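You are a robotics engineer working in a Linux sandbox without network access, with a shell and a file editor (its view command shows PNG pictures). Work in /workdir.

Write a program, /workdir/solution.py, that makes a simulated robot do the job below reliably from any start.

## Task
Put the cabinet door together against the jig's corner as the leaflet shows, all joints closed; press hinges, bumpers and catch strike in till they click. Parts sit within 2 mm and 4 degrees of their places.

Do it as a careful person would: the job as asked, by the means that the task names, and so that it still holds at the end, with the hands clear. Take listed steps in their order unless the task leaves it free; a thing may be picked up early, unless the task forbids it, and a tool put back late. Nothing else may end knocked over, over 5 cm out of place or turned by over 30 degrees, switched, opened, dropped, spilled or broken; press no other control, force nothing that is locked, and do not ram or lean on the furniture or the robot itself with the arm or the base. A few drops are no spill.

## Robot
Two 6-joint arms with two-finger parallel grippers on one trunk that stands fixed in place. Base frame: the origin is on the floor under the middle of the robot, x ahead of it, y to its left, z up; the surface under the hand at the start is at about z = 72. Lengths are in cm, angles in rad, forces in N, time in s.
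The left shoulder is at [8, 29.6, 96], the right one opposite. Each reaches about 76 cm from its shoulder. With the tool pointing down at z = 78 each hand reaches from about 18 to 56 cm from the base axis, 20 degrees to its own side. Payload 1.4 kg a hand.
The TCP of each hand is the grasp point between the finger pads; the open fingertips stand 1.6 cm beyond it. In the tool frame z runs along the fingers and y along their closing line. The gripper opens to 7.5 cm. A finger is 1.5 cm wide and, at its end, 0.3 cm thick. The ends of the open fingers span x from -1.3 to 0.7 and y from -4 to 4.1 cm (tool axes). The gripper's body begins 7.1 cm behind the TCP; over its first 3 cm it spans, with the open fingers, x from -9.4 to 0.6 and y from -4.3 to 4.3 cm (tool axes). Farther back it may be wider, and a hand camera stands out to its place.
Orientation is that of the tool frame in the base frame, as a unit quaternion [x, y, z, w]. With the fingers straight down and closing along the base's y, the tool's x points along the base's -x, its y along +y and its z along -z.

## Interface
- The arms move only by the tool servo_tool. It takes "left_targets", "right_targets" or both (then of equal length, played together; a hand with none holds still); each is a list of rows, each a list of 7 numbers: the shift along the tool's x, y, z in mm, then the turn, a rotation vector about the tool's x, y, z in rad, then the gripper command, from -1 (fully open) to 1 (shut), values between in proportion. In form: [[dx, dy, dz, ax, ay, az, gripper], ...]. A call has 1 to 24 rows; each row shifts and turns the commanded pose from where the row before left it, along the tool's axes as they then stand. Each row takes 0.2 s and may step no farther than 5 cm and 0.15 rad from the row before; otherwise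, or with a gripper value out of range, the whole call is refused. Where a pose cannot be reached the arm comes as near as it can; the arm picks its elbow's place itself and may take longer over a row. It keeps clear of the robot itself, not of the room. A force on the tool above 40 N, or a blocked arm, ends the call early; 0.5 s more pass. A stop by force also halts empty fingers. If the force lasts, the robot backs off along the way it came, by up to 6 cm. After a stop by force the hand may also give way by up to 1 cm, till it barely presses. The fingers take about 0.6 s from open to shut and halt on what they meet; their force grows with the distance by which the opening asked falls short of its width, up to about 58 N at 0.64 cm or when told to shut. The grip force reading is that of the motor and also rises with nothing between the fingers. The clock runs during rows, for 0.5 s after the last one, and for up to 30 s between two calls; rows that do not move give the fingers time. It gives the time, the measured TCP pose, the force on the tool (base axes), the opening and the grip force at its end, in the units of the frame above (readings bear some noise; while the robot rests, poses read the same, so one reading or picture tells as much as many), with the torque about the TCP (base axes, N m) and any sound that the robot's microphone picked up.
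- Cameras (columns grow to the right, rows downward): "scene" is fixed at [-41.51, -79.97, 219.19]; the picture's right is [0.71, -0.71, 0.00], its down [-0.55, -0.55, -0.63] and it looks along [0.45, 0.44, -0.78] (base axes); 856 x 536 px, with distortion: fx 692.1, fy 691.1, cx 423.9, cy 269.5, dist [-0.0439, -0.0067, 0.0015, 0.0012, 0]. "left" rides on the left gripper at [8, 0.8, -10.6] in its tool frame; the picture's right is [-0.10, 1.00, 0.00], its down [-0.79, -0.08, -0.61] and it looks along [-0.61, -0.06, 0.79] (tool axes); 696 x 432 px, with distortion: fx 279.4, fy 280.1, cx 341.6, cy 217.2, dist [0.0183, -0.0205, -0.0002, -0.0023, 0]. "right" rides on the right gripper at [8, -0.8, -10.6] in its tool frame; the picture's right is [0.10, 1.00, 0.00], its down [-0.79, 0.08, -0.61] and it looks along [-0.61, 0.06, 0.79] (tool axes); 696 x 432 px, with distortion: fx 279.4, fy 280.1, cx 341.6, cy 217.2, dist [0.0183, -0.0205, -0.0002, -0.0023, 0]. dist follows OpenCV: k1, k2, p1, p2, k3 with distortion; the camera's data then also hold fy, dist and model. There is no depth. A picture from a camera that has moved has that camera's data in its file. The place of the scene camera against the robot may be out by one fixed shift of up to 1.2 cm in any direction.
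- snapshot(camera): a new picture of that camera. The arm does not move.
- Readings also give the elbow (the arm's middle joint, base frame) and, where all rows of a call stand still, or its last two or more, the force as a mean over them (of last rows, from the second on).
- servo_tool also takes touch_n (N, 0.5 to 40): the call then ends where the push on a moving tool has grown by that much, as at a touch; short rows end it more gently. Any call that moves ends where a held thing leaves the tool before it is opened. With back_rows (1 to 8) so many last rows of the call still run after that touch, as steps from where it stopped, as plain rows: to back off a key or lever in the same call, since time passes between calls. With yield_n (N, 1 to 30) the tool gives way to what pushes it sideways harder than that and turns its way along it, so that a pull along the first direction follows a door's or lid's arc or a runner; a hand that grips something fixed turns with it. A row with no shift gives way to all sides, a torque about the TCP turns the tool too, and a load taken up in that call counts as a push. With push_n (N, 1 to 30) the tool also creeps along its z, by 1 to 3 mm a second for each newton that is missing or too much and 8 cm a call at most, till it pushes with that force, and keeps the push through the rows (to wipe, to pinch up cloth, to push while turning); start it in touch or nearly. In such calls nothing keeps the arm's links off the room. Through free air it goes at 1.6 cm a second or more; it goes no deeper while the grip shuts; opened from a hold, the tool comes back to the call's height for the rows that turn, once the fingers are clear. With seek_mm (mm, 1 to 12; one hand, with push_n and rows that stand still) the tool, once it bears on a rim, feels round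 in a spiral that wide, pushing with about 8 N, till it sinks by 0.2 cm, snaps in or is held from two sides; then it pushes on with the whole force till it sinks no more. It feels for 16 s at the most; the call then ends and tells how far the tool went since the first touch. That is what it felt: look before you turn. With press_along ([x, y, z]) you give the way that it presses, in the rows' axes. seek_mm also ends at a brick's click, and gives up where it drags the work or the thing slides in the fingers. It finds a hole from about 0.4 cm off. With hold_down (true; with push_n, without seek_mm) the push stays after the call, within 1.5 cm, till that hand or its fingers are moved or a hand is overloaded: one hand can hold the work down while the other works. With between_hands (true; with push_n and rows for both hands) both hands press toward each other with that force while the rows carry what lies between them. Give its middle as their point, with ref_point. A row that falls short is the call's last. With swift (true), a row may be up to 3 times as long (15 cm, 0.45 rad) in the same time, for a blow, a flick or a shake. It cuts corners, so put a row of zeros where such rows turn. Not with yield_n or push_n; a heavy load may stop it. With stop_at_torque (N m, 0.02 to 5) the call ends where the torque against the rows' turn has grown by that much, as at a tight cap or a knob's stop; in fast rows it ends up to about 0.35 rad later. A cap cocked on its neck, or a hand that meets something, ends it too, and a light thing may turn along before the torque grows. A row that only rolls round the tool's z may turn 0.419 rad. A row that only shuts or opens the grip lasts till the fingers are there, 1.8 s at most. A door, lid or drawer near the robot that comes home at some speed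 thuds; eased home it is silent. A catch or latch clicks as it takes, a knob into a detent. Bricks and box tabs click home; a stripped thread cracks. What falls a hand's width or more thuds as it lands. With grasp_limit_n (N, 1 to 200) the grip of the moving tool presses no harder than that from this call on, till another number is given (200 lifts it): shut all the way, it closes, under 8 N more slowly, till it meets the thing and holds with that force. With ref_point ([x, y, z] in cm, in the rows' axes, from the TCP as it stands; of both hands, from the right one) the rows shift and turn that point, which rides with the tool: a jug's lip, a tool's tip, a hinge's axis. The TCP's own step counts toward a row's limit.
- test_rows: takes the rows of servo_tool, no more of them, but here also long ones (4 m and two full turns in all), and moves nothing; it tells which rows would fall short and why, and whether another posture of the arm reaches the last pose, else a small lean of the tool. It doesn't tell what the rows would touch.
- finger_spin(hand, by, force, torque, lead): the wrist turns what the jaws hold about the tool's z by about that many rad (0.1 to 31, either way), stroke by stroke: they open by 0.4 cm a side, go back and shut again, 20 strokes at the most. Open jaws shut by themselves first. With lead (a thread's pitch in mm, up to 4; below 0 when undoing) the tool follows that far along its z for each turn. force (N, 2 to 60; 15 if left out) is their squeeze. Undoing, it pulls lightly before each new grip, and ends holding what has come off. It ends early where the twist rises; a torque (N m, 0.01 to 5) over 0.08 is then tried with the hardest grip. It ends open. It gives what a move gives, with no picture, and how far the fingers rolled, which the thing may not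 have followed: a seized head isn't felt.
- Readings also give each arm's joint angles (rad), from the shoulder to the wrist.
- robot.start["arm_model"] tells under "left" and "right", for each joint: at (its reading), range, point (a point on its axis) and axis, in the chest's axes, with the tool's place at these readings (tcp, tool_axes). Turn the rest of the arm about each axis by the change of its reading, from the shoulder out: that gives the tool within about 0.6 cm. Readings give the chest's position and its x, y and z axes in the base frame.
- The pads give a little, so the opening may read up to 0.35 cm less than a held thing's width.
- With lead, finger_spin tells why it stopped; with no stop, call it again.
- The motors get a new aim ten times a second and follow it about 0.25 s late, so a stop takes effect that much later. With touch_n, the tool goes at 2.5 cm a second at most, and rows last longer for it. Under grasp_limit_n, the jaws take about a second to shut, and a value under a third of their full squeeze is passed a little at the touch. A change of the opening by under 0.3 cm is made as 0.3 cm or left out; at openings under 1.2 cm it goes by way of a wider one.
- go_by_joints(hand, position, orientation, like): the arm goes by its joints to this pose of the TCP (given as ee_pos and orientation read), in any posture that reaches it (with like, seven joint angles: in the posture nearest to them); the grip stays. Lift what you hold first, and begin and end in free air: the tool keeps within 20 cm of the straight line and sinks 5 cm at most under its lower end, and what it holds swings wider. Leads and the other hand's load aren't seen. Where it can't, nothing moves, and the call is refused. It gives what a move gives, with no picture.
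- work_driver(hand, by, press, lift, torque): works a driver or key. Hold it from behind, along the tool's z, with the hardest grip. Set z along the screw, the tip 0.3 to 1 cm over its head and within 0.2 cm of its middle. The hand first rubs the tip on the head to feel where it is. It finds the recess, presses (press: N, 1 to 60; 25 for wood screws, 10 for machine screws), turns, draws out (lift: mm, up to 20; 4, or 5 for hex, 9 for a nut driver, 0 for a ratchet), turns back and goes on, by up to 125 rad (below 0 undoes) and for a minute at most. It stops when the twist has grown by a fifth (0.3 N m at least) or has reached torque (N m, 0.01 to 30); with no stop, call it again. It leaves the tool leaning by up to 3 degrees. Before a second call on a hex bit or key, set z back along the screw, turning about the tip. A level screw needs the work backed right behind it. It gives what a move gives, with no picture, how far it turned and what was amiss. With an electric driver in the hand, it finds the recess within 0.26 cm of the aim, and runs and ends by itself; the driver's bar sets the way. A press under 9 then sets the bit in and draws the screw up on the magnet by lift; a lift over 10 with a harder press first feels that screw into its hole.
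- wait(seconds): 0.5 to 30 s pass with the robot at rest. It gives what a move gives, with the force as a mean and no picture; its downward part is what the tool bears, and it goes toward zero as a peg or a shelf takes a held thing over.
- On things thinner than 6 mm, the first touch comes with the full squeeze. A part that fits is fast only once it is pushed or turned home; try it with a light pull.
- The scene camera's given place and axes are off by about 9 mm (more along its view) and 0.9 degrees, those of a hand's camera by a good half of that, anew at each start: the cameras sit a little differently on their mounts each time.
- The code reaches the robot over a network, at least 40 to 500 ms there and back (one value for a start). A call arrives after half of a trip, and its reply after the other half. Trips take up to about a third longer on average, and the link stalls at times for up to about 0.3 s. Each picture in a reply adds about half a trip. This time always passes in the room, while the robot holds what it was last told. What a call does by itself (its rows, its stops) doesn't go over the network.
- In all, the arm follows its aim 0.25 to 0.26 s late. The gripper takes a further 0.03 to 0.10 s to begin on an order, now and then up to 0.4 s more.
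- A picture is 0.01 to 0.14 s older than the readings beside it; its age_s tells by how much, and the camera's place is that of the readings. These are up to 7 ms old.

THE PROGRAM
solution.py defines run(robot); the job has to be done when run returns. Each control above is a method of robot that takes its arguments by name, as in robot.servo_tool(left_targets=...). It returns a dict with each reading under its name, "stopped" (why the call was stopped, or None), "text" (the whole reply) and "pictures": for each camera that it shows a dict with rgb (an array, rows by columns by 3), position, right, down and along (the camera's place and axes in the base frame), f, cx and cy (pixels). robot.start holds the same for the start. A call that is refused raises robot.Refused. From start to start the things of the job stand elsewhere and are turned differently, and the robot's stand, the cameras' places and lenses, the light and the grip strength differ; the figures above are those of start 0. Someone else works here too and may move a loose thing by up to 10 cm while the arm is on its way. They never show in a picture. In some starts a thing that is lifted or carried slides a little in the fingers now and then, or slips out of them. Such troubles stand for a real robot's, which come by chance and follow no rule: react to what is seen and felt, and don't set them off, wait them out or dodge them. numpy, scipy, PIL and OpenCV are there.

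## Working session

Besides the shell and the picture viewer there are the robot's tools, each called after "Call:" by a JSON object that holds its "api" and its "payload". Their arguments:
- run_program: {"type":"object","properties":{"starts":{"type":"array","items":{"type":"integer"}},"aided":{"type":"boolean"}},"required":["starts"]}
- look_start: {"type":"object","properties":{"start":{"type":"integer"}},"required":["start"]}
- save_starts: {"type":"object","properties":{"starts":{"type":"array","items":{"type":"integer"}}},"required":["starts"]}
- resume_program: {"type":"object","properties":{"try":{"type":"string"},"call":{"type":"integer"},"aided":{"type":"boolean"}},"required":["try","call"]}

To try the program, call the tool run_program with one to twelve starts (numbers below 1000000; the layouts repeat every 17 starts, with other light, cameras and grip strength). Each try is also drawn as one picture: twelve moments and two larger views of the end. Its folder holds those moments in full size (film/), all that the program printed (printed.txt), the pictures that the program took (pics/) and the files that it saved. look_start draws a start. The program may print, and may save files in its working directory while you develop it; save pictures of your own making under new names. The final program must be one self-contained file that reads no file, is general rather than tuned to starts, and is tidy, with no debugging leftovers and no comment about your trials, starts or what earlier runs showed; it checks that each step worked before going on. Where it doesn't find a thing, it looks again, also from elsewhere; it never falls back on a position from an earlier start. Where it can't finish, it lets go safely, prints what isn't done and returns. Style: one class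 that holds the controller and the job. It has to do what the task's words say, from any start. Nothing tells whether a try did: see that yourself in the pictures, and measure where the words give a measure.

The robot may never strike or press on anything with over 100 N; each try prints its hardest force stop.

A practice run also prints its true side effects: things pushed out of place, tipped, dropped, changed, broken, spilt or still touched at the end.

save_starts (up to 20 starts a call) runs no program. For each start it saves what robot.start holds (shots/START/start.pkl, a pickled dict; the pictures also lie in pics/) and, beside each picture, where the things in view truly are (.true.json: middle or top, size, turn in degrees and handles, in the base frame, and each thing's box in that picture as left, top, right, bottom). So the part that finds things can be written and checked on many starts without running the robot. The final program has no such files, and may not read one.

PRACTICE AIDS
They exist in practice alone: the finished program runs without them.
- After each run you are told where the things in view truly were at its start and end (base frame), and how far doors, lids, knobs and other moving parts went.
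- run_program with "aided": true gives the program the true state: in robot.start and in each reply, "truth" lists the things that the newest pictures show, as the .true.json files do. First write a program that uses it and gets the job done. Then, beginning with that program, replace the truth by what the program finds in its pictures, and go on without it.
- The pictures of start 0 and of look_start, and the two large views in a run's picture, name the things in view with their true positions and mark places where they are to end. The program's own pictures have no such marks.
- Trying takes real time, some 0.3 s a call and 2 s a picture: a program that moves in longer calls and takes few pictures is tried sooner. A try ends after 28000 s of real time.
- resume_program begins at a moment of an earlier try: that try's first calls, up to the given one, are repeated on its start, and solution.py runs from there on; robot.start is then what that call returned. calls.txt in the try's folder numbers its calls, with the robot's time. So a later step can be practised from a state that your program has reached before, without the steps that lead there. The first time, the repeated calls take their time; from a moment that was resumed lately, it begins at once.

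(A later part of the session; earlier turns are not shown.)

```bash
cd /workdir; cat dev/src/00_head.py dev/src/10_robot.py dev/src/15_parts.py
```

```text
"""Puts the plank door together in its jig and presses its hardware in.

Lengths are in cm. A pose is a 4 x 4 matrix in the base frame; most functions also take stacks of them.
The arms' readings are a few degrees off, so the job begins by calibrating both arms and their cameras
from pictures. Every part is then found in pictures, carried, pushed home and measured again.
"""
import contextlib
import itertools
from types import SimpleNamespace

import cv2
import numpy as np
from scipy import linalg, ndimage, optimize, sparse
from scipy.sparse.csgraph import connected_components
from scipy.spatial import ConvexHull
from scipy.spatial.transform import Rotation

X, Y, Z = np.eye(3)


# ---------------------------------------------------------------- poses

def pose(shift=(0, 0, 0), turn=(0, 0, 0)):
    """The pose with this position and rotation vector."""
    shift, turn = np.broadcast_arrays(np.asarray(shift, float), np.asarray(turn, float))
    frame = np.zeros(shift.shape[:-1] + (4, 4))
    frame[..., :3, :3] = Rotation.from_rotvec(np.array(turn).reshape(-1, 3)).as_matrix().reshape(shift.shape + (3,))
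    frame[..., :3, 3] = shift
    frame[..., 3, 3] = 1
    return frame


def turned(axis, degrees):
    return pose(turn=np.multiply.outer(np.radians(degrees), axis))


def inv(frame):
    back = np.zeros_like(frame)
    back[..., :3, :3] = np.swapaxes(frame[..., :3, :3], -1, -2)
    back[..., :3, 3:] = -back[..., :3, :3] @ frame[..., :3, 3:]
    back[..., 3, 3] = 1
    return back


def apply(frame, points):
    return np.asarray(points) @ np.swapaxes(frame[..., :3, :3], -1, -2) + frame[..., None, :3, 3]


def rotvec(frame):
    return Rotation.from_matrix(frame[..., :3, :3].reshape(-1, 3, 3)).as_rotvec().reshape(frame.shape[:-2] + (3,))


def nudged(frame, twist):
    """The pose shifted and turned about its own origin, both in base axes."""
    moved = pose(turn=twist[..., 3:]) @ frame
    moved[..., :3, 3] = frame[..., :3, 3] + twist[..., :3]
    return moved


def twist_between(start, end):
    return np.concatenate([end[..., :3, 3] - start[..., :3, 3], rotvec(end @ inv(start))], -1)


def carried(start, end):
    """The matrix that turns a twist about one point into the same twist about another."""
    return np.block([[np.eye(3), np.cross(end - start, np.eye(3))], [np.zeros((3, 3)), np.eye(3)]])


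def length(vectors):
    return np.linalg.norm(vectors, axis=-1)


def unit(vectors):
    return vectors / np.maximum(length(vectors), 1e-9)[..., None]


def grid(*axes):
    """All combinations of the given coordinates, one to a row."""
    return np.stack(np.meshgrid(*axes, indexing="ij"), -1).reshape(-1, len(axes)).astype(float)


# ---------------------------------------------------------------- the robot (the right arm mirrors the left)

HANDS = {"left": 1, "right": -1}
LINKS = np.array([[6, 30, 96], [2, 0, 0], [0, 0, 26.4], [24.5, 0, 6], [0, 0, -7.4], [0, 0, 0]])
AXES = np.array([-Z, Y, Y, Y, X, Z])
ZEROS = np.array([0, 0, 1, 1, 1, 0]) * np.pi / 2
# The elbow is kept short of full stretch, where the joints' friction reads as a force that stops the arm.
LIMITS = np.array([[-2.583, -1.536, 0.66, -1.536, 0.035, -2.059], [3.019, 2.059, 3.054, 1.536, 3.107, 2.059]])
WRIST = np.array([-4.4, 0, -16.63])
LINK_WEIGHTS = 9.8 * np.array([1.5, 1.0, 0.45, 0.4, 0.7])
DOWN = turned(Y, 180)
FULL_OPENING = 7.5
FRICTION = np.array([3, 6, 5.5, 5, 4.5, 4]) / 1000  # how far each joint trails its command
STIFFNESS = np.array([75, 75, 75, 11, 11, 10]) * 100  # N cm for each rad that a joint is off its command
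FINGERTIP = np.array([-0.15, 0, 1.5])

# A finger's sections: z, the x of its sloping edge, and its thickness. Its straight edge lies at FINGER_FRONT.
FINGER_FRONT = 0.57
FINGER = np.array([[1.6, -0.9, 0.27], [0.9, -1.2, 0.38], [-0.4, -2.3, 0.57], [-1.6, -3.4, 0.86], [-2.4, -4.2, 1.15],
                   [-6.0, -8.4, 2.5], [-7.1, -9.4, 2.6]])
# Straight edges of the fingers' outline as the left camera sees it: the finger's side and two points.
FINGER_EDGES = np.array([
    [-1, 0.609, -2.380, -5.216, 0.603, -0.888, -1.665], [-1, 0.575, -0.625, -0.594, 0.578, -0.273, 1.335],
    [-1, -1.188, 0.000, 0.785, -3.973, -0.163, -2.320], [-1, 0.421, -2.475, -6.256, -1.277, -2.474, -6.257],
    [1, 0.568, 0.874, -1.566, 0.570, 2.175, -4.661], [1, 0.547, 0.292, 1.336, 0.554, 0.602, -0.407],
    [1, -1.033, -0.007, 0.949, -3.364, 0.107, -1.641], [1, 0.387, 2.465, -5.747, 0.389, 2.466, -6.721],
    [1, 0.153, 2.531, -6.939, -0.582, 2.537, -6.935], [1, 0.628, -1.481, -6.440, 0.611, -2.730, -6.430]])

# Each joint truly stands off its reading by a constant, by its give under load and by its backlash.
JOINT_ERRORS = np.array([[0] * 6, [0, 5e-4, 7e-4, 8e-3, 11e-3, 9e-3], [24e-4, 5e-4, 5e-4, 10e-4, 15e-4, 5e-4]])
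JOINT_ERROR_SPREAD = np.array([[1e-4, 0.007, 0.007, 0.035, 0.035, 0.035], [1e-4] * 3 + [1e-3] * 3, [4e-4] * 6])
MOUNT_SPREAD = np.repeat([0.8, 0.012], 3)
VIEW_SPREAD = np.repeat([0.03, 0.0008], 3)


def mirrored(hand, frame):
    flip = np.array([1, HANDS[hand], 1, 1])
    return frame * flip * flip[:, None]


def aimed(x, y, z, yaw=0, pitch=0, lean=0):
    """A tool pose: fingers down, then leant to the left, pitched outward and turned about the vertical."""
    return pose([x, y, z]) @ turned(Z, yaw) @ turned(Y, -pitch) @ turned(X, lean) @ DOWN


def drawn_mount(hand):
    """The camera's pose in the tool frame by the robot's data."""
    side = HANDS[hand]
    right, along = np.array([-0.0975 * side, 0.9952, 0]), np.array([-0.6083, -0.0596 * side, 0.7915])
    axes = np.column_stack([right, np.cross(along, right), along])
    return pose([8, 0.8 * side, -10.6], Rotation.from_matrix(axes).as_rotvec())


def forward(hand, joints):
    """The frames of the six joints and of the tool."""
    frame, frames = np.eye(4), []
    for i in range(6):
        frame = frame @ pose(LINKS[i], np.multiply.outer(joints[..., i] - ZEROS[i], AXES[i]))
        frames.append(frame)
    frames.append(frame @ DOWN @ pose(-WRIST))
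    return mirrored(hand, np.stack(frames, -3))


def inverse(hand, tool):
    """The joint angles for a tool pose, elbow up. Out of reach, the elbow's angle falls outside its limits."""
    link = mirrored(hand, tool) @ pose(WRIST) @ DOWN
    x, y, z = np.moveaxis(link[..., :3, 3] - LINKS[0], -1, 0)
    swing = -np.arctan2(y, x)
    wrist = pose(turn=np.multiply.outer(swing, Z)) @ link
    pitch = np.arctan2(wrist[..., 0, 2], wrist[..., 2, 2])
    out = np.hypot(x, y) - LINKS[1, 0] - LINKS[4, 2] * np.sin(pitch)
    up = z - LINKS[4, 2] * np.cos(pitch)
    upper, fore = length(LINKS[2]), length(LINKS[3])
    bend = np.arccos(np.clip((out ** 2 + up ** 2 - upper ** 2 - fore ** 2) / (2 * upper * fore), -1, 1))
    lift = np.arctan2(out, up) - np.arctan2(fore * np.sin(bend), upper + fore * np.cos(bend))
    elbow = bend + np.arctan2(LINKS[3, 2], LINKS[3, 0])
    side = np.pi / 2 - np.arcsin(np.clip(wrist[..., 1, 2], -1, 1))
    roll = np.arctan2(wrist[..., 1, 0], wrist[..., 1, 1])
    return np.stack([swing, lift, elbow, pitch + np.pi - lift - elbow, side, roll], -1)


def slack(joints):
    """How far the joint nearest to a limit is from it."""
    return np.minimum(joints - LIMITS[0], LIMITS[1] - joints).min(-1)


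def jacobian(hand, frames, point):
    """For each joint, the twist that it gives to a point riding with the tool."""
    axes = HANDS[hand] * np.einsum("...jik,jk->...ji", frames[..., :6, :3, :3], AXES * [1, HANDS[hand], 1])
    return np.concatenate([np.cross(axes, point[..., None, :] - frames[..., :6, :3, 3]), axes], -1)


def bearing(arm, frames, force):
    """The joints' torques, in N cm, with which the arm's working point exerts a force."""
    levers = jacobian(arm.hand, frames, apply(frames[..., -1, :, :], [arm.point])[..., 0, :])[..., :3]
    return np.einsum("...ij,...j->...i", levers, force @ base_of(arm)[:3, :3])


def error_terms(arm, joints, force):
    """What JOINT_ERRORS are multiplied by. The arm's drift is the way that each joint last moved."""
    frames = forward(arm.hand, joints)
    origins = frames[..., :3, 3]
    centres = [(origins[..., i, :] + origins[..., i + 1, :]) / 2 for i in range(1, 5)]
    centres.append(apply(frames[..., 6, :, :], [[WRIST[0], 0, -10]])[..., 0, :])
    torque = -(bearing(arm, frames, force) + sum(weight * jacobian(arm.hand, frames, centre)[..., 2] * (np.arange(6) <= i + 1)
                                                 for i, (weight, centre) in enumerate(zip(LINK_WEIGHTS, centres)))) / 100
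    return np.stack([np.ones_like(torque), torque, np.clip(torque / 0.05 - arm.drift, -1, 1)], -2)


def finger_points(opening, sections=FINGER, across=(0, 1)):
    """Points on the outer and inner faces of both fingers, in the tool frame."""
    points = np.array([[FINGER_FRONT + (back - FINGER_FRONT) * part, opening / 2 + layer * thickness * (1 - part / 2), z]
                       for z, back, thickness in sections for part in across for layer in (0, 1)])
    return np.stack([points, points * [1, -1, 1]])


def base_of(arm):
    return pose(arm.state[24:27], arm.state[27:30])


def joints_for(arm, tools):
    """The joint angles that the arm reads with its tool truly at these poses, but for its give."""
    return inverse(arm.hand, inv(base_of(arm)) @ tools) - arm.state[:6]


def tool_for(arm, joints):
    return base_of(arm) @ forward(arm.hand, joints + arm.state[:6])[..., -1, :, :]


def off_body(points):
    """How far points in the robot's frame are from its platform, the arms' feet and the mast."""
    x, y, z = np.moveaxis(points, -1, 0)
    above = np.minimum(z - 85, np.minimum(np.hypot(x - 6, np.abs(y) - 30) - 7, np.hypot(x, y) - 9))
    return np.maximum(np.maximum(x - 16.8, np.abs(y) - 44.5), above)


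def eased(count):
    parts = np.linspace(0, 1, count + 1)
    return 0.4 * parts + 0.6 * parts ** 2 * (3 - 2 * parts)


def between(arm, start, end, parts):
    """Poses between two, as the joints turn evenly; where the tool turns little, it keeps to the straight line."""
    parts = parts[:, None]
    path = tool_for(arm, joints_for(arm, start) * (1 - parts) + joints_for(arm, end) * parts)
    if length(twist_between(start, end)[3:]) < 0.3:
        path[:, :3, 3] = start[:3, 3] * (1 - parts) + end[:3, 3] * parts
    return path


def reachable_steps(start, path):
    """The path with its first poses drawn toward the start, so that no step is longer than a row may be."""
    path = path.copy()
    for i, goal in enumerate(path):
        step = twist_between(start, goal)
        start = path[i] = nudged(start, step / max(1, length(step[:3]) / 4.9, length(step[3:]) / 0.148))
    return path


# ---------------------------------------------------------------- the parts
# The jig's frame is the world: its origin is the inner corner on the plate, x runs to the far fence, y to the left one.

BENCH = -0.6
TABLE, WOOD, WHITE, PLATE, METAL, RUBBER = range(6)


def box(x, y, z, bevel=0.0):
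    cuts = (1 - np.eye(3)) * bevel if bevel else np.zeros((1, 3))
    return np.concatenate([grid(*([low + cut, high - cut] for (low, high), cut in zip((x, y, z), row))) for row in cuts])


def lathe(profile, x=0.0, y=0.0, sides=16):
    """Points round an upright axis; the profile lists radii and heights."""
    angles = np.arange(sides) * 2 * np.pi / sides
    return np.array([[x + r * np.cos(angle), y - r * np.sin(angle), z] for r, z in profile for angle in angles])


def rim(corners, closed=True, spacing=0.45, trim=0.25):
    """Points and directions along a polygon's sides. Seen from above, the light face lies to their left."""
    corners, rows = np.asarray(corners, float), []
    for start, end in zip(corners[:None if closed else -1], np.roll(corners, -1, 0)):
        span = length(end - start)
        places = np.linspace(trim, span - trim, int(span / spacing) + 1) if span > 3 * trim else [span / 2]
        rows += [[start + (end - start) * place / span, (end - start) / span] for place in places]
    return np.array(rows)


def top_rim(piece):
    (x0, y0, _), (x1, y1, z) = piece.min(0), piece.max(0)
    return rim([[x0, y0, z], [x1, y0, z], [x1, y1, z], [x0, y1, z]])


def shape(name, colour, pieces, rests=(0,), rims=None, turns=(0,), lengthwise=0 * X, marks=(), **more):
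    """A kind of thing: convex pieces, the tilts about its y at which it rests, and the turns that leave it the same."""
    points = np.concatenate(pieces)
    rests = np.array([pose(-apply(tilt, points)[:, 2].min() * Z) @ tilt for tilt in turned(Y, rests)])
    faces = [np.unique(ConvexHull(piece).equations.round(5), axis=0) for piece in pieces]
    return SimpleNamespace(name=name, colour=colour, pieces=pieces, faces=faces, points=points, rests=rests, rims=rims,
                           middle=(points.min(0) + points.max(0)) / 2, turns=turned(Z, turns), lengthwise=lengthwise,
                           marks=np.array(marks), **more)


def board(name, colour, size, holes=(), tongue=None):
    """A flat part with holes (x, y, radius) in its top.

    Its marks tell which way round it lies: they are spots in its holes, or where its groove cuts into its tongue.
    """
    half = np.array(size) / 2
    pieces = [box(*np.column_stack([-half, half]))]
    rims = [top_rim(pieces[0])] + [rim(lathe([(r, half[2])], x, y, 24 if r > 1 else 8)) for x, y, r in holes]
    marks = [[x + np.sign(x) * (r - 0.4), y, half[2]] for x, y, r in holes]
    if tongue is not None:
        pieces.append(tongue)
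        marks += [[end * (half[0] + 0.38), 0.35 - half[1], tongue[:, 2].max()] for end in (-1, 1)]
    return shape(name, colour, pieces, rims=np.concatenate(rims), turns=(0,) if marks else (0, 180), half=half,
                 marks=marks, lengthwise=np.eye(3)[half.argmax()])


HINGE_STILE = board("hinge stile", WOOD, (5.5, 28, 1.9),
                    holes=[hole for y in (-8, 8) for hole in ((0.5, y, 1.75), (-0.45, y - 2.35, 0.4), (-0.45, y + 2.35, 0.4))])
CATCH_STILE = board("catch stile", WOOD, (5.5, 28, 1.9), holes=[(-1, y, 0.41) for y in (-11.5, 0, 11.5)])
RAIL = board("rail", WOOD, (12, 5, 1.9), tongue=box((-6.7, 6.7), (-1.75, 2.5), (-0.3, 0.3)))
PLANK = board("plank", WHITE, (4.4, 19.4, 0.6))
BLOCK = board("block", WOOD, (2.5, 13, 1.5))
HINGE = shape("hinge", METAL, rests=(0, -105), pieces=[
    lathe([(1.53, -1.2), (1.73, -0.95), (1.73, 0)]), lathe([(1.88, 0), (1.88, 0.1)]), box((-1.9, 0.3), (-3.1, 3.1), (0, 0.1)),
    *(lathe([(0.28, -1), (0.39, -0.8), (0.39, 0)], -0.95, y, 8) for y in (-2.35, 2.35)),
    box((0.27, 0.95), (-0.64, 0.64), (0, 2)), box((-0.1, 1.3), (-0.85, 0.85), (1.5, 6.6), 0.12)])
BUMPER = shape("bumper", RUBBER, rests=(-90, 180, 0), turns=np.arange(-90, 90, 15), pieces=[
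    lathe([(0.7, 0), (0.7, 0.85), (0.5, 1.1)]), lathe([(0.3, -0.9), (0.4, -0.75), (0.4, 0)])])
STRIKE = shape("catch strike", METAL, rests=(0, -90, 180), turns=np.arange(-90, 90, 15), pieces=[
    lathe([(0.9, 0), (0.9, 0.93), (0.84, 1)]), lathe([(0.32, -0.8), (0.4, -0.68), (0.4, 0)])])
STRIPS = [box((-16.72, -6.3), (y - 0.6, y + 0.6), (0, 0.62)) for y in (-9, -19)]
FENCES = [box((0, 1.5), (-30.5, 1.5), (0, 1.2)), box((-26.5, 0), (0, 1.5), (0, 1.2))]
RACK = [box((x - 0.5, x + 0.5), (-53.7, -33.5), (BENCH, 0.3)) for x in (-10.2, -22.2)] + [box((-22, -10), (-34.5, -33.5), (BENCH, 0.3))]
JIG = shape("jig", PLATE, [box((-26.5, 1.5), (-30.5, 1.5), (BENCH, 0)), *STRIPS, *FENCES, *RACK], rims=np.concatenate(
    [*map(top_rim, STRIPS), rim([[-0.5, -30.5, 0], [-26.5, -30.5, 0], [-26.5, -0.5, 0]], False),
     rim([[0.07, -0.5, 0], [0.07, -29.5, 0]], False)]))
LEAN = np.array([0.47, 0, 0.883])
LEAFLET = shape("leaflet", WHITE, [np.concatenate([grid(np.linspace(-21.3, 21.3, 9), np.linspace(0, 30, 7), [-0.3]) @ [Y, LEAN, X],
                                                   grid([5, 10, 15, 19], [-21.3, 21.3], [0, 0.3])])],
                rims=rim([21 * Y + 14 * LEAN, 21 * Y, -21 * Y, -21 * Y + 14 * LEAN], False))
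BOARDS = HINGE_STILE, CATCH_STILE, RAIL, RAIL, PLANK, PLANK, PLANK
HARDWARE = HINGE, HINGE, BUMPER, BUMPER, STRIKE
LOOK_ALIKE = {WOOD: [WOOD], WHITE: [WHITE], METAL: [WHITE, METAL, RUBBER], RUBBER: [METAL, RUBBER]}


# The boards in the leaflet's order: each one's place, where it may be let go from there, and the pushes that take it home.
# The grooves are deeper than the planks need, so a push of no force is stopped by sight; each plank moves the last one on.
DOOR = [(HINGE_STILE, pose([-2.75, -14, 0.95]), grid([-4.75, -6.75, -8.75], [-1.4], [0.62]), [(Y, 5), (X, 5), (Y, 5)]),
        (RAIL, pose([-11.5, -2.5, 0.95]), [[-1.8, -1, 0]], [(Y, 5), (X, 5)]),
        (PLANK, pose([-7.25, -14, 0.92]), [[-1.75, -2.6, 0]], [(Y, 3), (X, 0)]),
        (PLANK, pose([-11.58, -14, 0.92]), [[-1.45, -2.6, 0]], [(Y, 3), (X, 0)]),
        (PLANK, pose([-15.9, -14, 0.92]), [[-0.3, -2.9, 0]], [(X, 0), (Y, 3), (X, 0)]),
        (RAIL, pose([-11.5, -25.6, 0.95], np.pi * Z), [[-1.7, -1.6, 0]], [(X, 4), (Y, 0), (X, 5)]),
        (CATCH_STILE, pose([-20.25, -14, 0.95]), [[-1.55, -1.3, 0]], [(Y, 5), (X, 5)])]
# The hardware in the leaflet's order: the stile that takes it, and the mouth of its hole there.
SEATS = [(HINGE, HINGE_STILE, [0.5, 8, 0.95]), (HINGE, HINGE_STILE, [0.5, -8, 0.95]), (STRIKE, CATCH_STILE, [-1, 0, 0.95]),
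         (BUMPER, CATCH_STILE, [-1, 11.5, 0.95]), (BUMPER, CATCH_STILE, [-1, -11.5, 0.95])]
# Where the fingertips bear on it, from its middle, in two rounds: a push that is off the peg's line jams it.
PRESSES = np.array([[0 * X, 0.25 * X, -0.25 * X], [0 * Y, 0.25 * Y, -0.25 * Y]])


def thing_at(kind, frame):
    return SimpleNamespace(kind=kind, pose=frame, riders=[], tried=[], goal=None, home=False, clicked=False)


def top_of(thing):
    return apply(thing.pose, thing.kind.points)[:, 2].max()


def near_goal(thing):
    return thing.goal is not None and length((thing.goal - thing.pose)[:2, 3]) < 3


def near_jig(points, margin):
    """Whether any of these points is over the jig's plate or within a margin of it."""
    plate = JIG.pieces[0][:, :2]
    return (np.abs(points[..., :2] - plate.mean(0)) < np.ptp(plate, axis=0) / 2 + margin).all(-1).any(-1)


def shift_to(thing, frame):
    """Gives a thing a new pose; the hardware that sits in it goes along."""
    for rider in thing.riders:
        rider.pose = frame @ inv(thing.pose) @ rider.pose
    thing.pose = frame
```

```bash
cd /workdir; cat dev/src/40_plan.py dev/src/50_class.py
```

```text
# ---------------------------------------------------------------- room to move

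RADII = np.array([0, 0.125, 0.25, 0.5, 1, 2], np.float32)
ATTITUDES = aimed(0, 0, 0, *grid(np.arange(-180, 180, 15), np.arange(-45, 61, 15), np.arange(-45, 46, 15)).T)
FLAT_ATTITUDES = aimed(0, 0, 0, *grid(np.arange(-180, 180, 10), [-15, 0, 15], [-67, -60, -53, 53, 60, 67]).T)


def raise_map(heights, thing):
    """Raises a height map to the thing's upper faces."""
    for piece, faces in zip(placed(thing.kind, thing.pose), thing.kind.faces):
        first, last = (np.clip((ends[:2] - MAP_LOW) / CELL + 1, 0, heights.shape).astype(int)
                       for ends in (piece.min(0) - CELL, piece.max(0)))
        patch = heights[first[0]:last[0], first[1]:last[1]]
        faces = faces @ inv(thing.pose)
        slopes = np.where(faces[:, 2] < 0, np.minimum(faces[:, 2], -1e-3), np.maximum(faces[:, 2], 1e-3))
        places = MAP_LOW + CELL * grid(*map(np.arange, first, last))
        levels = -(places @ faces[:, :2].T + faces[:, 3] - 0.02) / slopes
        top, bottom = levels[:, slopes > 0].min(1), levels[:, slopes < 0].max(1)
        np.maximum(patch, np.where(top >= bottom, top - 0.02, BENCH).reshape(patch.shape), out=patch, casting="unsafe")


def grown(heights):
    """The height map with everything on it made wider by each of RADII."""
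    discs = [cv2.getStructuringElement(cv2.MORPH_ELLIPSE, (2 * round(radius / CELL) + 1,) * 2) for radius in RADII]
    return np.stack([cv2.dilate(heights, disc) for disc in discs], -1)


def gaps(relief, points):
    """How far points are from what the map shows. Height counts double, as it is the better known."""
    return np.minimum(RADII, 2 * (points[..., 2:].astype(np.float32) - under(relief, points))).max(-1)


def gripper_points(opening):
    """Points on the gripper, its camera and its wrist, and how many times more room than the fingertips each wants."""
    levels = [1.6, 1.25, 0.9, 0.3, -0.4, -1, -1.6, -2.4, -3.5, -4.7, -6]
    sections = np.column_stack([np.interp(levels, FINGER[::-1, 0], column[::-1]) for column in FINGER.T])
    points = np.concatenate([
        *finger_points(opening, sections, np.linspace(0, 1, 4)),
        grid(np.linspace(-10.7, 0.6, 5), np.linspace(-4.3, 4.3, 5), [-7.1]), grid([-10.7, -5, 0.6], [-4.6, 0, 4.6], [-10.1]),
        grid([6.5, 10.2], [-2.6, 0, 2.6], [-13.5, -8.9]), grid([3.5, 11.6], [-2.6, 0, 2.6], [-11]),
        lathe([(4.5, -14), (4.5, -19)], WRIST[0], sides=8)])
    return points, np.interp(points[:, 2], [-7, 0], [4, 1])


def room(arm, relief, tools, opening, load=None, least_slack=0.04, in_flight=False):
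    """The room round the gripper at these poses, by its tightest point; below zero if the arm cannot get there.

    A hand in flight strays from its path, so its fingers and its load then want as much room as the rest of it.
    """
    points, wants = gripper_points(opening)
    if in_flight:
        points, wants = points if load is None else np.concatenate([points, load]), 4
    flat, points = tools.reshape(-1, 4, 4).astype(np.float32), points.astype(np.float32)
    result, reached = np.full(len(flat), -1.0), np.flatnonzero(flat[:, 2, 2] < 0.5)
    reached = reached[(gaps(relief, apply(flat[reached], points[::23])) > -2).all(1)]
    joints = joints_for(arm, flat[reached])
    reached, joints = reached[slack(joints) > least_slack], joints[slack(joints) > least_slack]
    for first in range(0, len(reached), 500):
        batch = slice(first, first + 500)
        frames, spots = forward(arm.hand, joints[batch]), apply(flat[reached[batch]], points) - np.float32(0.5 * in_flight * Z)
        body = off_body(apply(frames[:, -1], points[::2])).min(1)
        forearm = gaps(relief, (base_of(arm) @ frames[:, 3])[:, None, :3, 3] + 4 * np.r_[np.eye(3), -np.eye(3)]).min(1)
        result[reached[batch]] = np.min([(gaps(relief, spots) / wants).min(1), body / 2, forearm / 4], 0)
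    return np.maximum(result, -1).reshape(tools.shape[:-2])


def strain(arm, tools):
    """A cost for postures near the joints' limits, across the trunk, stretched or folded."""
    joints = joints_for(arm, tools)
    elbow = np.interp(joints[..., 2], [0.7, 0.9, 2.6, 2.9], [1, 0, 0, 4])
    return 0.1 / np.maximum(slack(joints), 0.01) + 5 * np.maximum(joints[..., 0] - 0.8, 0) + elbow


def awkwardness(arm, relief, tools, opening, hover=2.5):
    """The cost of working at these poses, coming straight down to them; infinite where that cannot be done."""
    clear = room(arm, relief, tools, opening)
    costs, fine = np.full(clear.shape, np.inf), clear > 0.1
    reached = slack(joints_for(arm, pose(hover * Z) @ tools[fine])) > 0.03
    costs[fine] = np.where(reached, 0.5 / clear[fine] + strain(arm, tools[fine]), np.inf)
    return costs


def to_ease(arm, points):
    """The level shifts that bring points to the distance from the shoulder at which the arm works best."""
    to_shoulder = ((base_of(arm) @ forward(arm.hand, arm.joints)[0])[:3, 3] - points) * (X + Y)
    return to_shoulder - 36 * unit(to_shoulder)


def route(arm, relief, goal, load):
    """The lowest way through free air to the goal, as poses to go to in turn."""
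    ends = np.array([arm.tool, goal])
    least_slack = min(0.04, slack(joints_for(arm, ends)).min() - 0.02)

    def distance(start, end):
        return length(twist_between(start, end) * np.repeat([1, 12], 3))

    def shortfall(stops):
        path = np.concatenate([between(arm, *leg, np.linspace(0, 1, int(distance(*leg)) + 2)) for leg in zip(stops, stops[1:])])
        wanted = np.minimum(0.45, 0.2 * distance(ends[:, None], path).min(0) - 0.3)
        return (np.maximum(wanted - room(arm, relief, path, arm.opening, load, least_slack, in_flight=True), 0) ** 2).sum()

    ways = [[arm.tool, goal]]
    for back, up in sorted(grid([0, 3, 7, 12, 20], [0, 2, 4, 7, 11, 16, 22]).tolist(), key=sum)[1:]:
        rises = np.maximum(ends[:, 2, 3].min() + up - ends[:, 2, 3], 0)
        joints = joints_for(arm, pose(to_ease(arm, ends[:, :3, 3]) * back / 20 + np.outer(rises, Z)) @ ends)
        ways.append([arm.tool, *tool_for(arm, np.clip(joints, *LIMITS + [[0.05], [-0.05]])), goal])
    costs = list(itertools.takewhile(bool, map(shortfall, ways)))
    return ways[len(costs) if len(costs) < len(ways) else np.argmin(costs + np.linspace(0, 0.01, len(ways)))]


# ---------------------------------------------------------------- grasps

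def lowest(tools, opening=0):
    """How far the fingers reach down from the TCP."""
    return (finger_points(opening).reshape(-1, 3) @ np.swapaxes(tools[..., :3, :3], -1, -2))[..., 2].min(-1)


def board_grasps(kind, pitches):
    """Tool poses in a board's frame with the fingers on its long sides, what each costs, and the width between them."""
    depths, spans = ([0.7, 0.48], [0, 1.5, 3, 8.4]) if kind is PLANK else ([0.62, 1.4], np.array([0, 0.15, 0.3]) * kind.half.max())
    flip, pitch, depth, shift = grid([0, 180], pitches, depths, np.unique([spans, np.negative(spans)])).T
    tools = aimed(0, 0, 0, flip, pitch)
    tools[:, 0, 3] = shift - apply(tools, [[-0.15, 0, 1.3]])[:, 0, 0]
    tools[:, 2, 3] = kind.half[2] - depth - lowest(tools)
    costs = np.abs(shift) / 3 + (pitch / 30) ** 2 / depth + 1 / depth + (depth < 0.6) * (4 + shift ** 2)
    return turned(Z, 0 if kind is RAIL else 90) @ tools, costs, 2 * kind.half[:2].min()


def arm_grasps(pitches):
    """The same for the sides of a hinge's arm."""
    flip, pitch, height, depth = grid([0, 180], pitches, [3.2, 4.4, 5.4], [0.6, 1.1]).T
    tools = pose(0.6 * X + np.outer(height, Z)) @ aimed(0, 0, 0, flip, pitch) @ pose(np.outer(depth - 1.6, Z) + 0.2 * X)
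    return tools, np.abs(height - 4.2) / 2 + 1 / depth, 1.7


def under_pads(tools, points):
    """How far inside the fingers' outline these points lie, seen along the closing line."""
    x, _, z = np.moveaxis(apply(inv(tools), points), -1, 0)
    return np.min([1.6 - z, FINGER_FRONT - x, x - np.interp(z, FINGER[::-1, 0], FINGER[::-1, 1])], 0)


def end_on(middle, headings, depths, shifts):
    """Tool poses that close along a part's axis. They come from these headings, to these depths past the axis."""
    heading, flip, depth, shift = grid(headings, [0, 180], depths, shifts).T
    return (pose(middle * Z) @ turned(Z, heading) @ turned(Y, -90) @ turned(Z, 90 + flip)
            @ pose(np.outer(depth - 1.6, Z) + np.outer(shift + 0.2, X)))


def cup_grasps(headings):
    """Grasps across the rim of a hinge's cup and the pin next to it, clear of the foot of the arm."""
    tools = end_on(-0.55, headings, np.arange(-0.9, 0.7, 0.25), np.arange(-2.25, 2.3, 0.25))
    rim_cover = under_pads(tools, lathe([(1.45, 0)], sides=48)).max(1)
    pin_cover = under_pads(tools, [[-0.95, -2.35, 0], [-0.95, 2.35, 0]]).max(1)
    foot = -under_pads(tools, grid([0.27, 0.6, 0.95], [-0.64, 0, 0.64], [0])).max(1)
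    margin = np.minimum(foot, np.maximum(rim_cover, pin_cover + 0.15) + 0.5 * np.clip(np.minimum(rim_cover, pin_cover), -0.2, 0.3))
    return tools[margin > 0.35], 2 / margin[margin > 0.35], 1.25


def head_grasps(kind, pitches):
    """The same for the round head of a bumper or the strike; the more of its side the pads cover, the better."""
    radius, height = kind.pieces[0][16, ::2]
    flip, pitch, depth, shift = grid([0, 180], pitches, [0.15, 0.3, 0.5], [-0.25, 0, 0.25]).T
    tools = pose(height / 2 * Z) @ aimed(0, 0, 0, flip, pitch) @ pose(np.outer(depth - 1.6, Z) + np.outer(shift + 0.16, X))
    cover = np.clip(0.5 + under_pads(tools, np.linspace(0, height, 9)[:, None] * Z) / 0.5, 0, 1).mean(1)
    return tools[cover > 0.55], 8 * (1 - cover[cover > 0.55]), 2 * radius


def grasps_of(kind, spacing):
    """All grasps for a kind of thing, at pitches so many degrees apart, with their costs and widths."""
    pitches = np.arange(-180, 180, spacing)
    if kind.rims is not None:
        families = [board_grasps(kind, pitches[np.abs(pitches - 5) < 52])]
    elif kind is HINGE:
        families = [arm_grasps(pitches[np.abs(pitches) < 166]), cup_grasps(pitches[np.abs(pitches) < 53])]
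    else:
        families = [head_grasps(kind, pitches)]
    if kind is BUMPER:
        families.append((end_on(0.1, [0], [0.2], [-0.25, 0, 0.25]), np.tile([6, 4, 6], 2), 2))
    return [np.concatenate(part) for part in zip(*((tools, costs, np.full(len(tools), width)) for tools, costs, width in families))]


def outline(kind):
    """Points all round a thing, close enough together to check its room by."""
    if kind.rims is None:
        return kind.points[::3]
    counts = np.ceil(kind.half[:2] * 1.5).astype(int) + 1
    bottom = grid(*(np.linspace(-half, half, count) for half, count in zip(kind.half, counts)), [-kind.half[2]])
    return np.concatenate([kind.points, bottom[(np.abs(bottom[:, :2]) > kind.half[:2] - 0.01).any(1)]])


def levelled(thing):
    """The pose that a thing is taken by, and how much lower the fingers then go.

    A plank that leans is taken more nearly level than it lies, with the lower finger just on the bench.
    """
    if thing.kind is not PLANK or abs(thing.pose[2, 0]) < 0.1:
        return thing.pose, 0
    tilt = np.arcsin(thing.pose[2, 0])
    frame = thing.pose @ pose(turn=(tilt - np.clip(tilt, -0.15, 0.15)) * Y)
    rise = max(apply(thing.pose, PLANK.points)[:, 2].min(), BENCH) + 0.35 - apply(frame, PLANK.points)[:, 2].min()
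    return pose(rise * Z) @ frame, 0.2
# ---------------------------------------------------------------- the job

# Where the left hand looks from at first (x, y, z, yaw, pitch, lean); the right one does the same 50 cm to the right.
SURVEY = np.array([[30, 50, 86, 15, -8, 0], [45, 50, 87, 0, 25, 0], [40, 44, 86, -50, 10, 0], [30, 36, 92, -10, -20, 25],
                   [45, 28, 90, 0, 15, 0], [42, 20, 86, 40, 35, 0], [46, 12, 88, -15, 20, -20], [32, 12, 87, -65, -10, 0],
                   [28, 22, 88, 0, -22, 0], [36, 30, 88, 65, -5, 0], [40, 38, 86, -15, 42, -15]])
SWEEP = np.array([[-15, 20, 0], [8, 20, 0], [-13, -14, 0], [8, -38, 0], [10, -54, 0], [-2, -56, 0], [-15, -54, 0]])
RAY = unit(np.array([-8, 0, 11.6]))  # in the tool's axes, the line of sight to the fingertips
SIGHT = np.array([-0.33, 0, 0.944])  # in the tool's axes, the line of sight that passes just under the fingertips
BENCH_LOW, BENCH_HIGH = np.array([-28, -67]), np.array([20, 31])


class DoorJob:
    def __init__(self, robot):
        self.robot, self.clicks, self.pops, self.step = robot, 0, 0, None
        self.troubles = RuntimeError, ValueError, cv2.error, robot.Refused
        self.arms = self.left, self.right = [SimpleNamespace(
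            hand=hand, state=np.r_[JOINT_ERRORS.ravel(), np.zeros(12)], mount=drawn_mount(hand), bench=None, joints=None,
            drift=np.zeros(6), lead=np.zeros(6), trim=np.zeros(6), force=np.zeros(3), point=FINGERTIP, asked=FULL_OPENING,
            held=None, grasp=None, origin=None, parked=False)
            for hand in HANDS]
        self.read(robot.start)
        for arm in self.arms:
            arm.command = arm.reading
        self.things, self.anchors, self.wall, self.surveyed = [], [], None, False
        self.clutter = np.full(np.round((MAP_HIGH - MAP_LOW) / CELL).astype(int), BENCH, np.float32)

    # ------------------------------------------------------------ controller

    def read(self, reply):
        """Takes in a reply. The joints' readings are coarser than the tool's, so they are worked out from that."""
        for arm in self.arms:
            hand = arm.hand
            reading = pose(reply[f"{hand}_ee_pos"], Rotation.from_quat(reply[f"{hand}_orientation"]).as_rotvec())
            by_joints = forward(hand, np.delete(reply[f"{hand}_joint angles"], 2))[-1]
            arm.reading = nudged(reading, twist_between(reading, by_joints) * np.repeat([0, 0.5], 3))
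            joints = inverse(hand, arm.reading)
            if arm.joints is not None:
                arm.drift = np.clip(arm.drift + (joints - arm.joints) / 0.004, -1, 1)
            arm.joints, arm.terms = joints, error_terms(arm, joints, arm.force)
            arm.tool = true_frames(hand, arm.state, joints, arm.terms)[-1]
            arm.opening = reply[f"{hand}_opening"]
            if arm.held:
                arm.held.pose = arm.tool @ inv(arm.grasp)
        self.reply = reply
        heard = reply.get("text", "").partition("heard:")[2].partition("\n")[0]
        self.clicks += "snap" in heard or "click" in heard
        self.pops += "pop" in heard

    def play(self, *moves, **options):
        """Plays paths of commanded poses, given as (arm, path); true if nothing stopped them."""
        rows = {}
        for arm, path in moves:
            steps = inv(np.concatenate([[arm.command], path[:-1]])) @ path
            grip = np.full(len(path), 1 - 2 * arm.asked / FULL_OPENING)
            rows[f"{arm.hand}_targets"] = np.column_stack([10 * steps[:, :3, 3], rotvec(steps), grip]).tolist()
        for first in range(0, len(path), 24):
            self.read(self.robot.servo_tool(**{key: part[first:first + 24] for key, part in rows.items()}, **options))
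            stopped = (self.reply["stopped"] or any(words in self.reply["text"] for words in ("out of reach", "commanded pose"))
                       or any(arm.held and arm.opening < 0.5 for arm, _ in moves))
            if stopped:
                self.note("STOPPED", self.reply["stopped"])
                break
        for arm, path in moves:
            arm.command = path[-1]
            if stopped:
                self.anchor(arm)
        return not stopped

    def anchor(self, arm):
        """Makes the commanded pose known again after a call that was cut short, by setting it to where the tool is."""
        arm.command, arm.lead, arm.force = arm.reading, np.zeros(6), np.zeros(3)
        try:
            self.read(self.robot.go_by_joints(
                hand=arm.hand, position=arm.reading[:3, 3].tolist(), like=list(self.reply[f"{arm.hand}_joint angles"]),
                orientation=Rotation.from_matrix(arm.reading[:3, :3]).as_quat().tolist()))
        except self.robot.Refused as error:
            self.note("anchor refused", error)
            arm.trim = np.zeros(6)

    def commands(self, arm, path, force):
        """What to command so that the tool truly follows a path and comes to exert a force: the joints are soft."""
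        joints, forces = joints_for(arm, path), np.linspace(arm.force, force, len(path))
        joints -= (error_terms(arm, joints, forces)[:, 1:] * arm.state[6:18].reshape(2, 6)).sum(1)
        give = bearing(arm, forward(arm.hand, joints), forces) / STIFFNESS
        for step, target in zip(np.diff(joints, axis=0), joints[1:]):
            arm.lead = np.clip(arm.lead + 3 * step, -FRICTION, FRICTION)
            target += arm.lead + arm.trim
        arm.force = np.array(force, float)
        return forward(arm.hand, np.clip(joints + give, *LIMITS + [[0.01], [-0.01]])[1:])[:, -1]

    def move(self, *ways, pace=4.0, force=(0, 0, 0), **options):
        """Moves each arm through its true poses, given as (arm, pose, ...), at so many cm a row; true unless stopped."""
        paths = [[arm.tool] for arm, *_ in ways]
        for leg in range(1, len(ways[0])):
            for count in itertools.count(1 + int(length((force - ways[0][0].force) * [1, 1, 0.25]))):
                parts = [between(way[0], path[-1], way[leg], eased(count)) for way, path in zip(ways, paths)]
                steps = np.concatenate([inv(part[:-1]) @ part[1:] for part in parts])
                swings = np.concatenate([np.diff(joints_for(way[0], part)[:, :4], axis=0) for way, part in zip(ways, parts)])
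                turn = max(length(rotvec(steps)).max(), np.abs(swings).max())
                if length(steps[:, :3, 3]).max() <= pace and turn <= min(0.12, pace / 15) or count > 70:
                    break
            for path, part in zip(paths, parts):
                path.extend(part[1:])
        moves = [(way[0], self.commands(way[0], np.array(path), force)) for way, path in zip(ways, paths)]
        moves = [(arm, np.concatenate([path, path[[-1, -1]]])) for arm, path in moves]
        for arm, _ in moves:
            arm.parked = False
        return self.play(*((arm, reachable_steps(arm.command, path)) for arm, path in moves), **options)

    def settle(self, arm, goal, tolerance=0.12):
        """Corrects a free arm till its tool is at the goal; returns how far off it stays."""
        for _ in range(6):
            error = twist_between(arm.tool, goal)
            if length(error * np.repeat([1, 4], 3)) < tolerance or length(error[:3]) > 1.5:
                break
            arm.trim = np.clip(arm.trim + 0.55 * (joints_for(arm, goal) - joints_for(arm, arm.tool)), -0.04, 0.04)
            self.move((arm, goal))
        return length(arm.tool[:3, 3] - goal[:3, 3])

    def set_fingers(self, opening, *arms, **options):
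        for arm in arms:
            arm.asked = float(np.clip(opening, 0, FULL_OPENING))
        self.play(*((arm, np.array([arm.command] * 3)) for arm in arms), **options)

    def rest(self, arm):
        for _ in range(4):
            before = arm.reading
            self.read(self.robot.wait(seconds=0.5))
            if length(before[:3, 3] - arm.reading[:3, 3]) < 0.1:
                break
            self.note("restless", length(before[:3, 3] - arm.reading[:3, 3]))

    def snapshot(self, arm):
        """A view from a hand's camera, once the arm has come to rest."""
        self.rest(arm)
        picture = self.robot.snapshot(camera=arm.hand)["pictures"][arm.hand]
        lens = np.array([[picture["f"], 0, picture["cx"] - 0.5], [0, picture["fy"], picture["cy"] - 0.5], [0, 0, 1]])
        view = SimpleNamespace(hand=arm.hand, rgb=picture["rgb"], lens=lens, distortion=np.array(picture["dist"], float),
                               joints=arm.joints, terms=arm.terms, opening=arm.opening, pose=arm.tool @ arm.mount)
        view.clear = clear_of_gripper(view, arm.mount)
        if arm.bench is not None:
            view.tones = toned(view.rgb, arm.bench)
        return view

    # ------------------------------------------------------------ calibration and survey

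    def calibrate_cameras(self):
        """Finds how each camera sits on its hand, by the fingers' outline against the wall."""
        least = dict.fromkeys(HANDS, np.inf)
        for height, pitch in ((104, 68), (110, 80), (101, 58)):
            self.move((self.left, aimed(40, 40, height, 0, pitch)), (self.right, aimed(40, -25, height, 0, pitch)))
            views = []
            for opening in (FULL_OPENING, 4):
                self.set_fingers(opening, *self.arms)
                views.append([self.snapshot(arm) for arm in self.arms])
            for arm, own in zip(self.arms, zip(*views)):
                twist, misfit = mount_from_fingers(arm.hand, own)
                self.note("fingers", arm.hand, round(misfit, 2))
                if misfit < least[arm.hand]:
                    least[arm.hand], arm.state[18:24], arm.mount = misfit, twist, nudged(drawn_mount(arm.hand), twist)
            if max(least.values()) < 0.6:
                break

    def calibrate_arms(self):
        """Finds each arm's errors and the jig, whose frame is the world from here on."""
        self.set_fingers(0, *self.arms)
        for shift in ([0, 0, 0], [1, -4, 3], [-2, 4, 5]):
            views = []
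            for stand in pose(shift) @ np.array([aimed(*row) for row in SURVEY]):
                self.move((self.left, stand), (self.right, pose(-50 * Y) @ stand))
                views.append([self.snapshot(arm) for arm in self.arms])
                if all(self.locate_jig(arm, list(own)) for arm, own in zip(self.arms, zip(*views))):
                    for arm in self.arms:
                        self.register(arm)
                    return
        raise RuntimeError("the jig isn't seen")

    def locate_jig(self, arm, views):
        """Works out an arm's errors from its views of the bench; true if they then show the jig."""
        arm.views = views
        arm.prior, arm.information = calibration(views, arm.state[18:24], 73)
        for view, camera in zip(views, modelled_cameras(views, arm.prior)[0]):
            view.pose = camera
        side = 25 * HANDS[arm.hand]
        arm.bench = bench_tone(views, plane([25, side - 30], [62, side + 30], 0.7, 72))
        for view in views:
            view.tones = toned(view.rgb, arm.bench)
        jig, share = find_jig(views)
        self.note("jig", arm.hand, round(share, 2), jig[:3, 3])
        arm.prior[24:30] = np.r_[inv(jig)[:3, 3], rotvec(inv(jig))]
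        arm.information[24:30, 24:30] = np.diag(np.repeat([1, 0.015], 3) ** -2)
        return share > 0.5

    def register(self, arm, boards=()):
        """Improves an arm's calibration by the edges of the jig and of these boards in its first views."""
        things = [(JIG, np.eye(4), np.zeros((0, 6)))] + [(thing.kind, thing.pose, freedom_of(thing.kind, thing.pose)) for thing in boards]
        state = registration(arm.views, arm.prior, arm.information, things)
        arm.state, arm.mount = state[:30], nudged(drawn_mount(arm.hand), state[18:24])
        self.read(self.reply)
```

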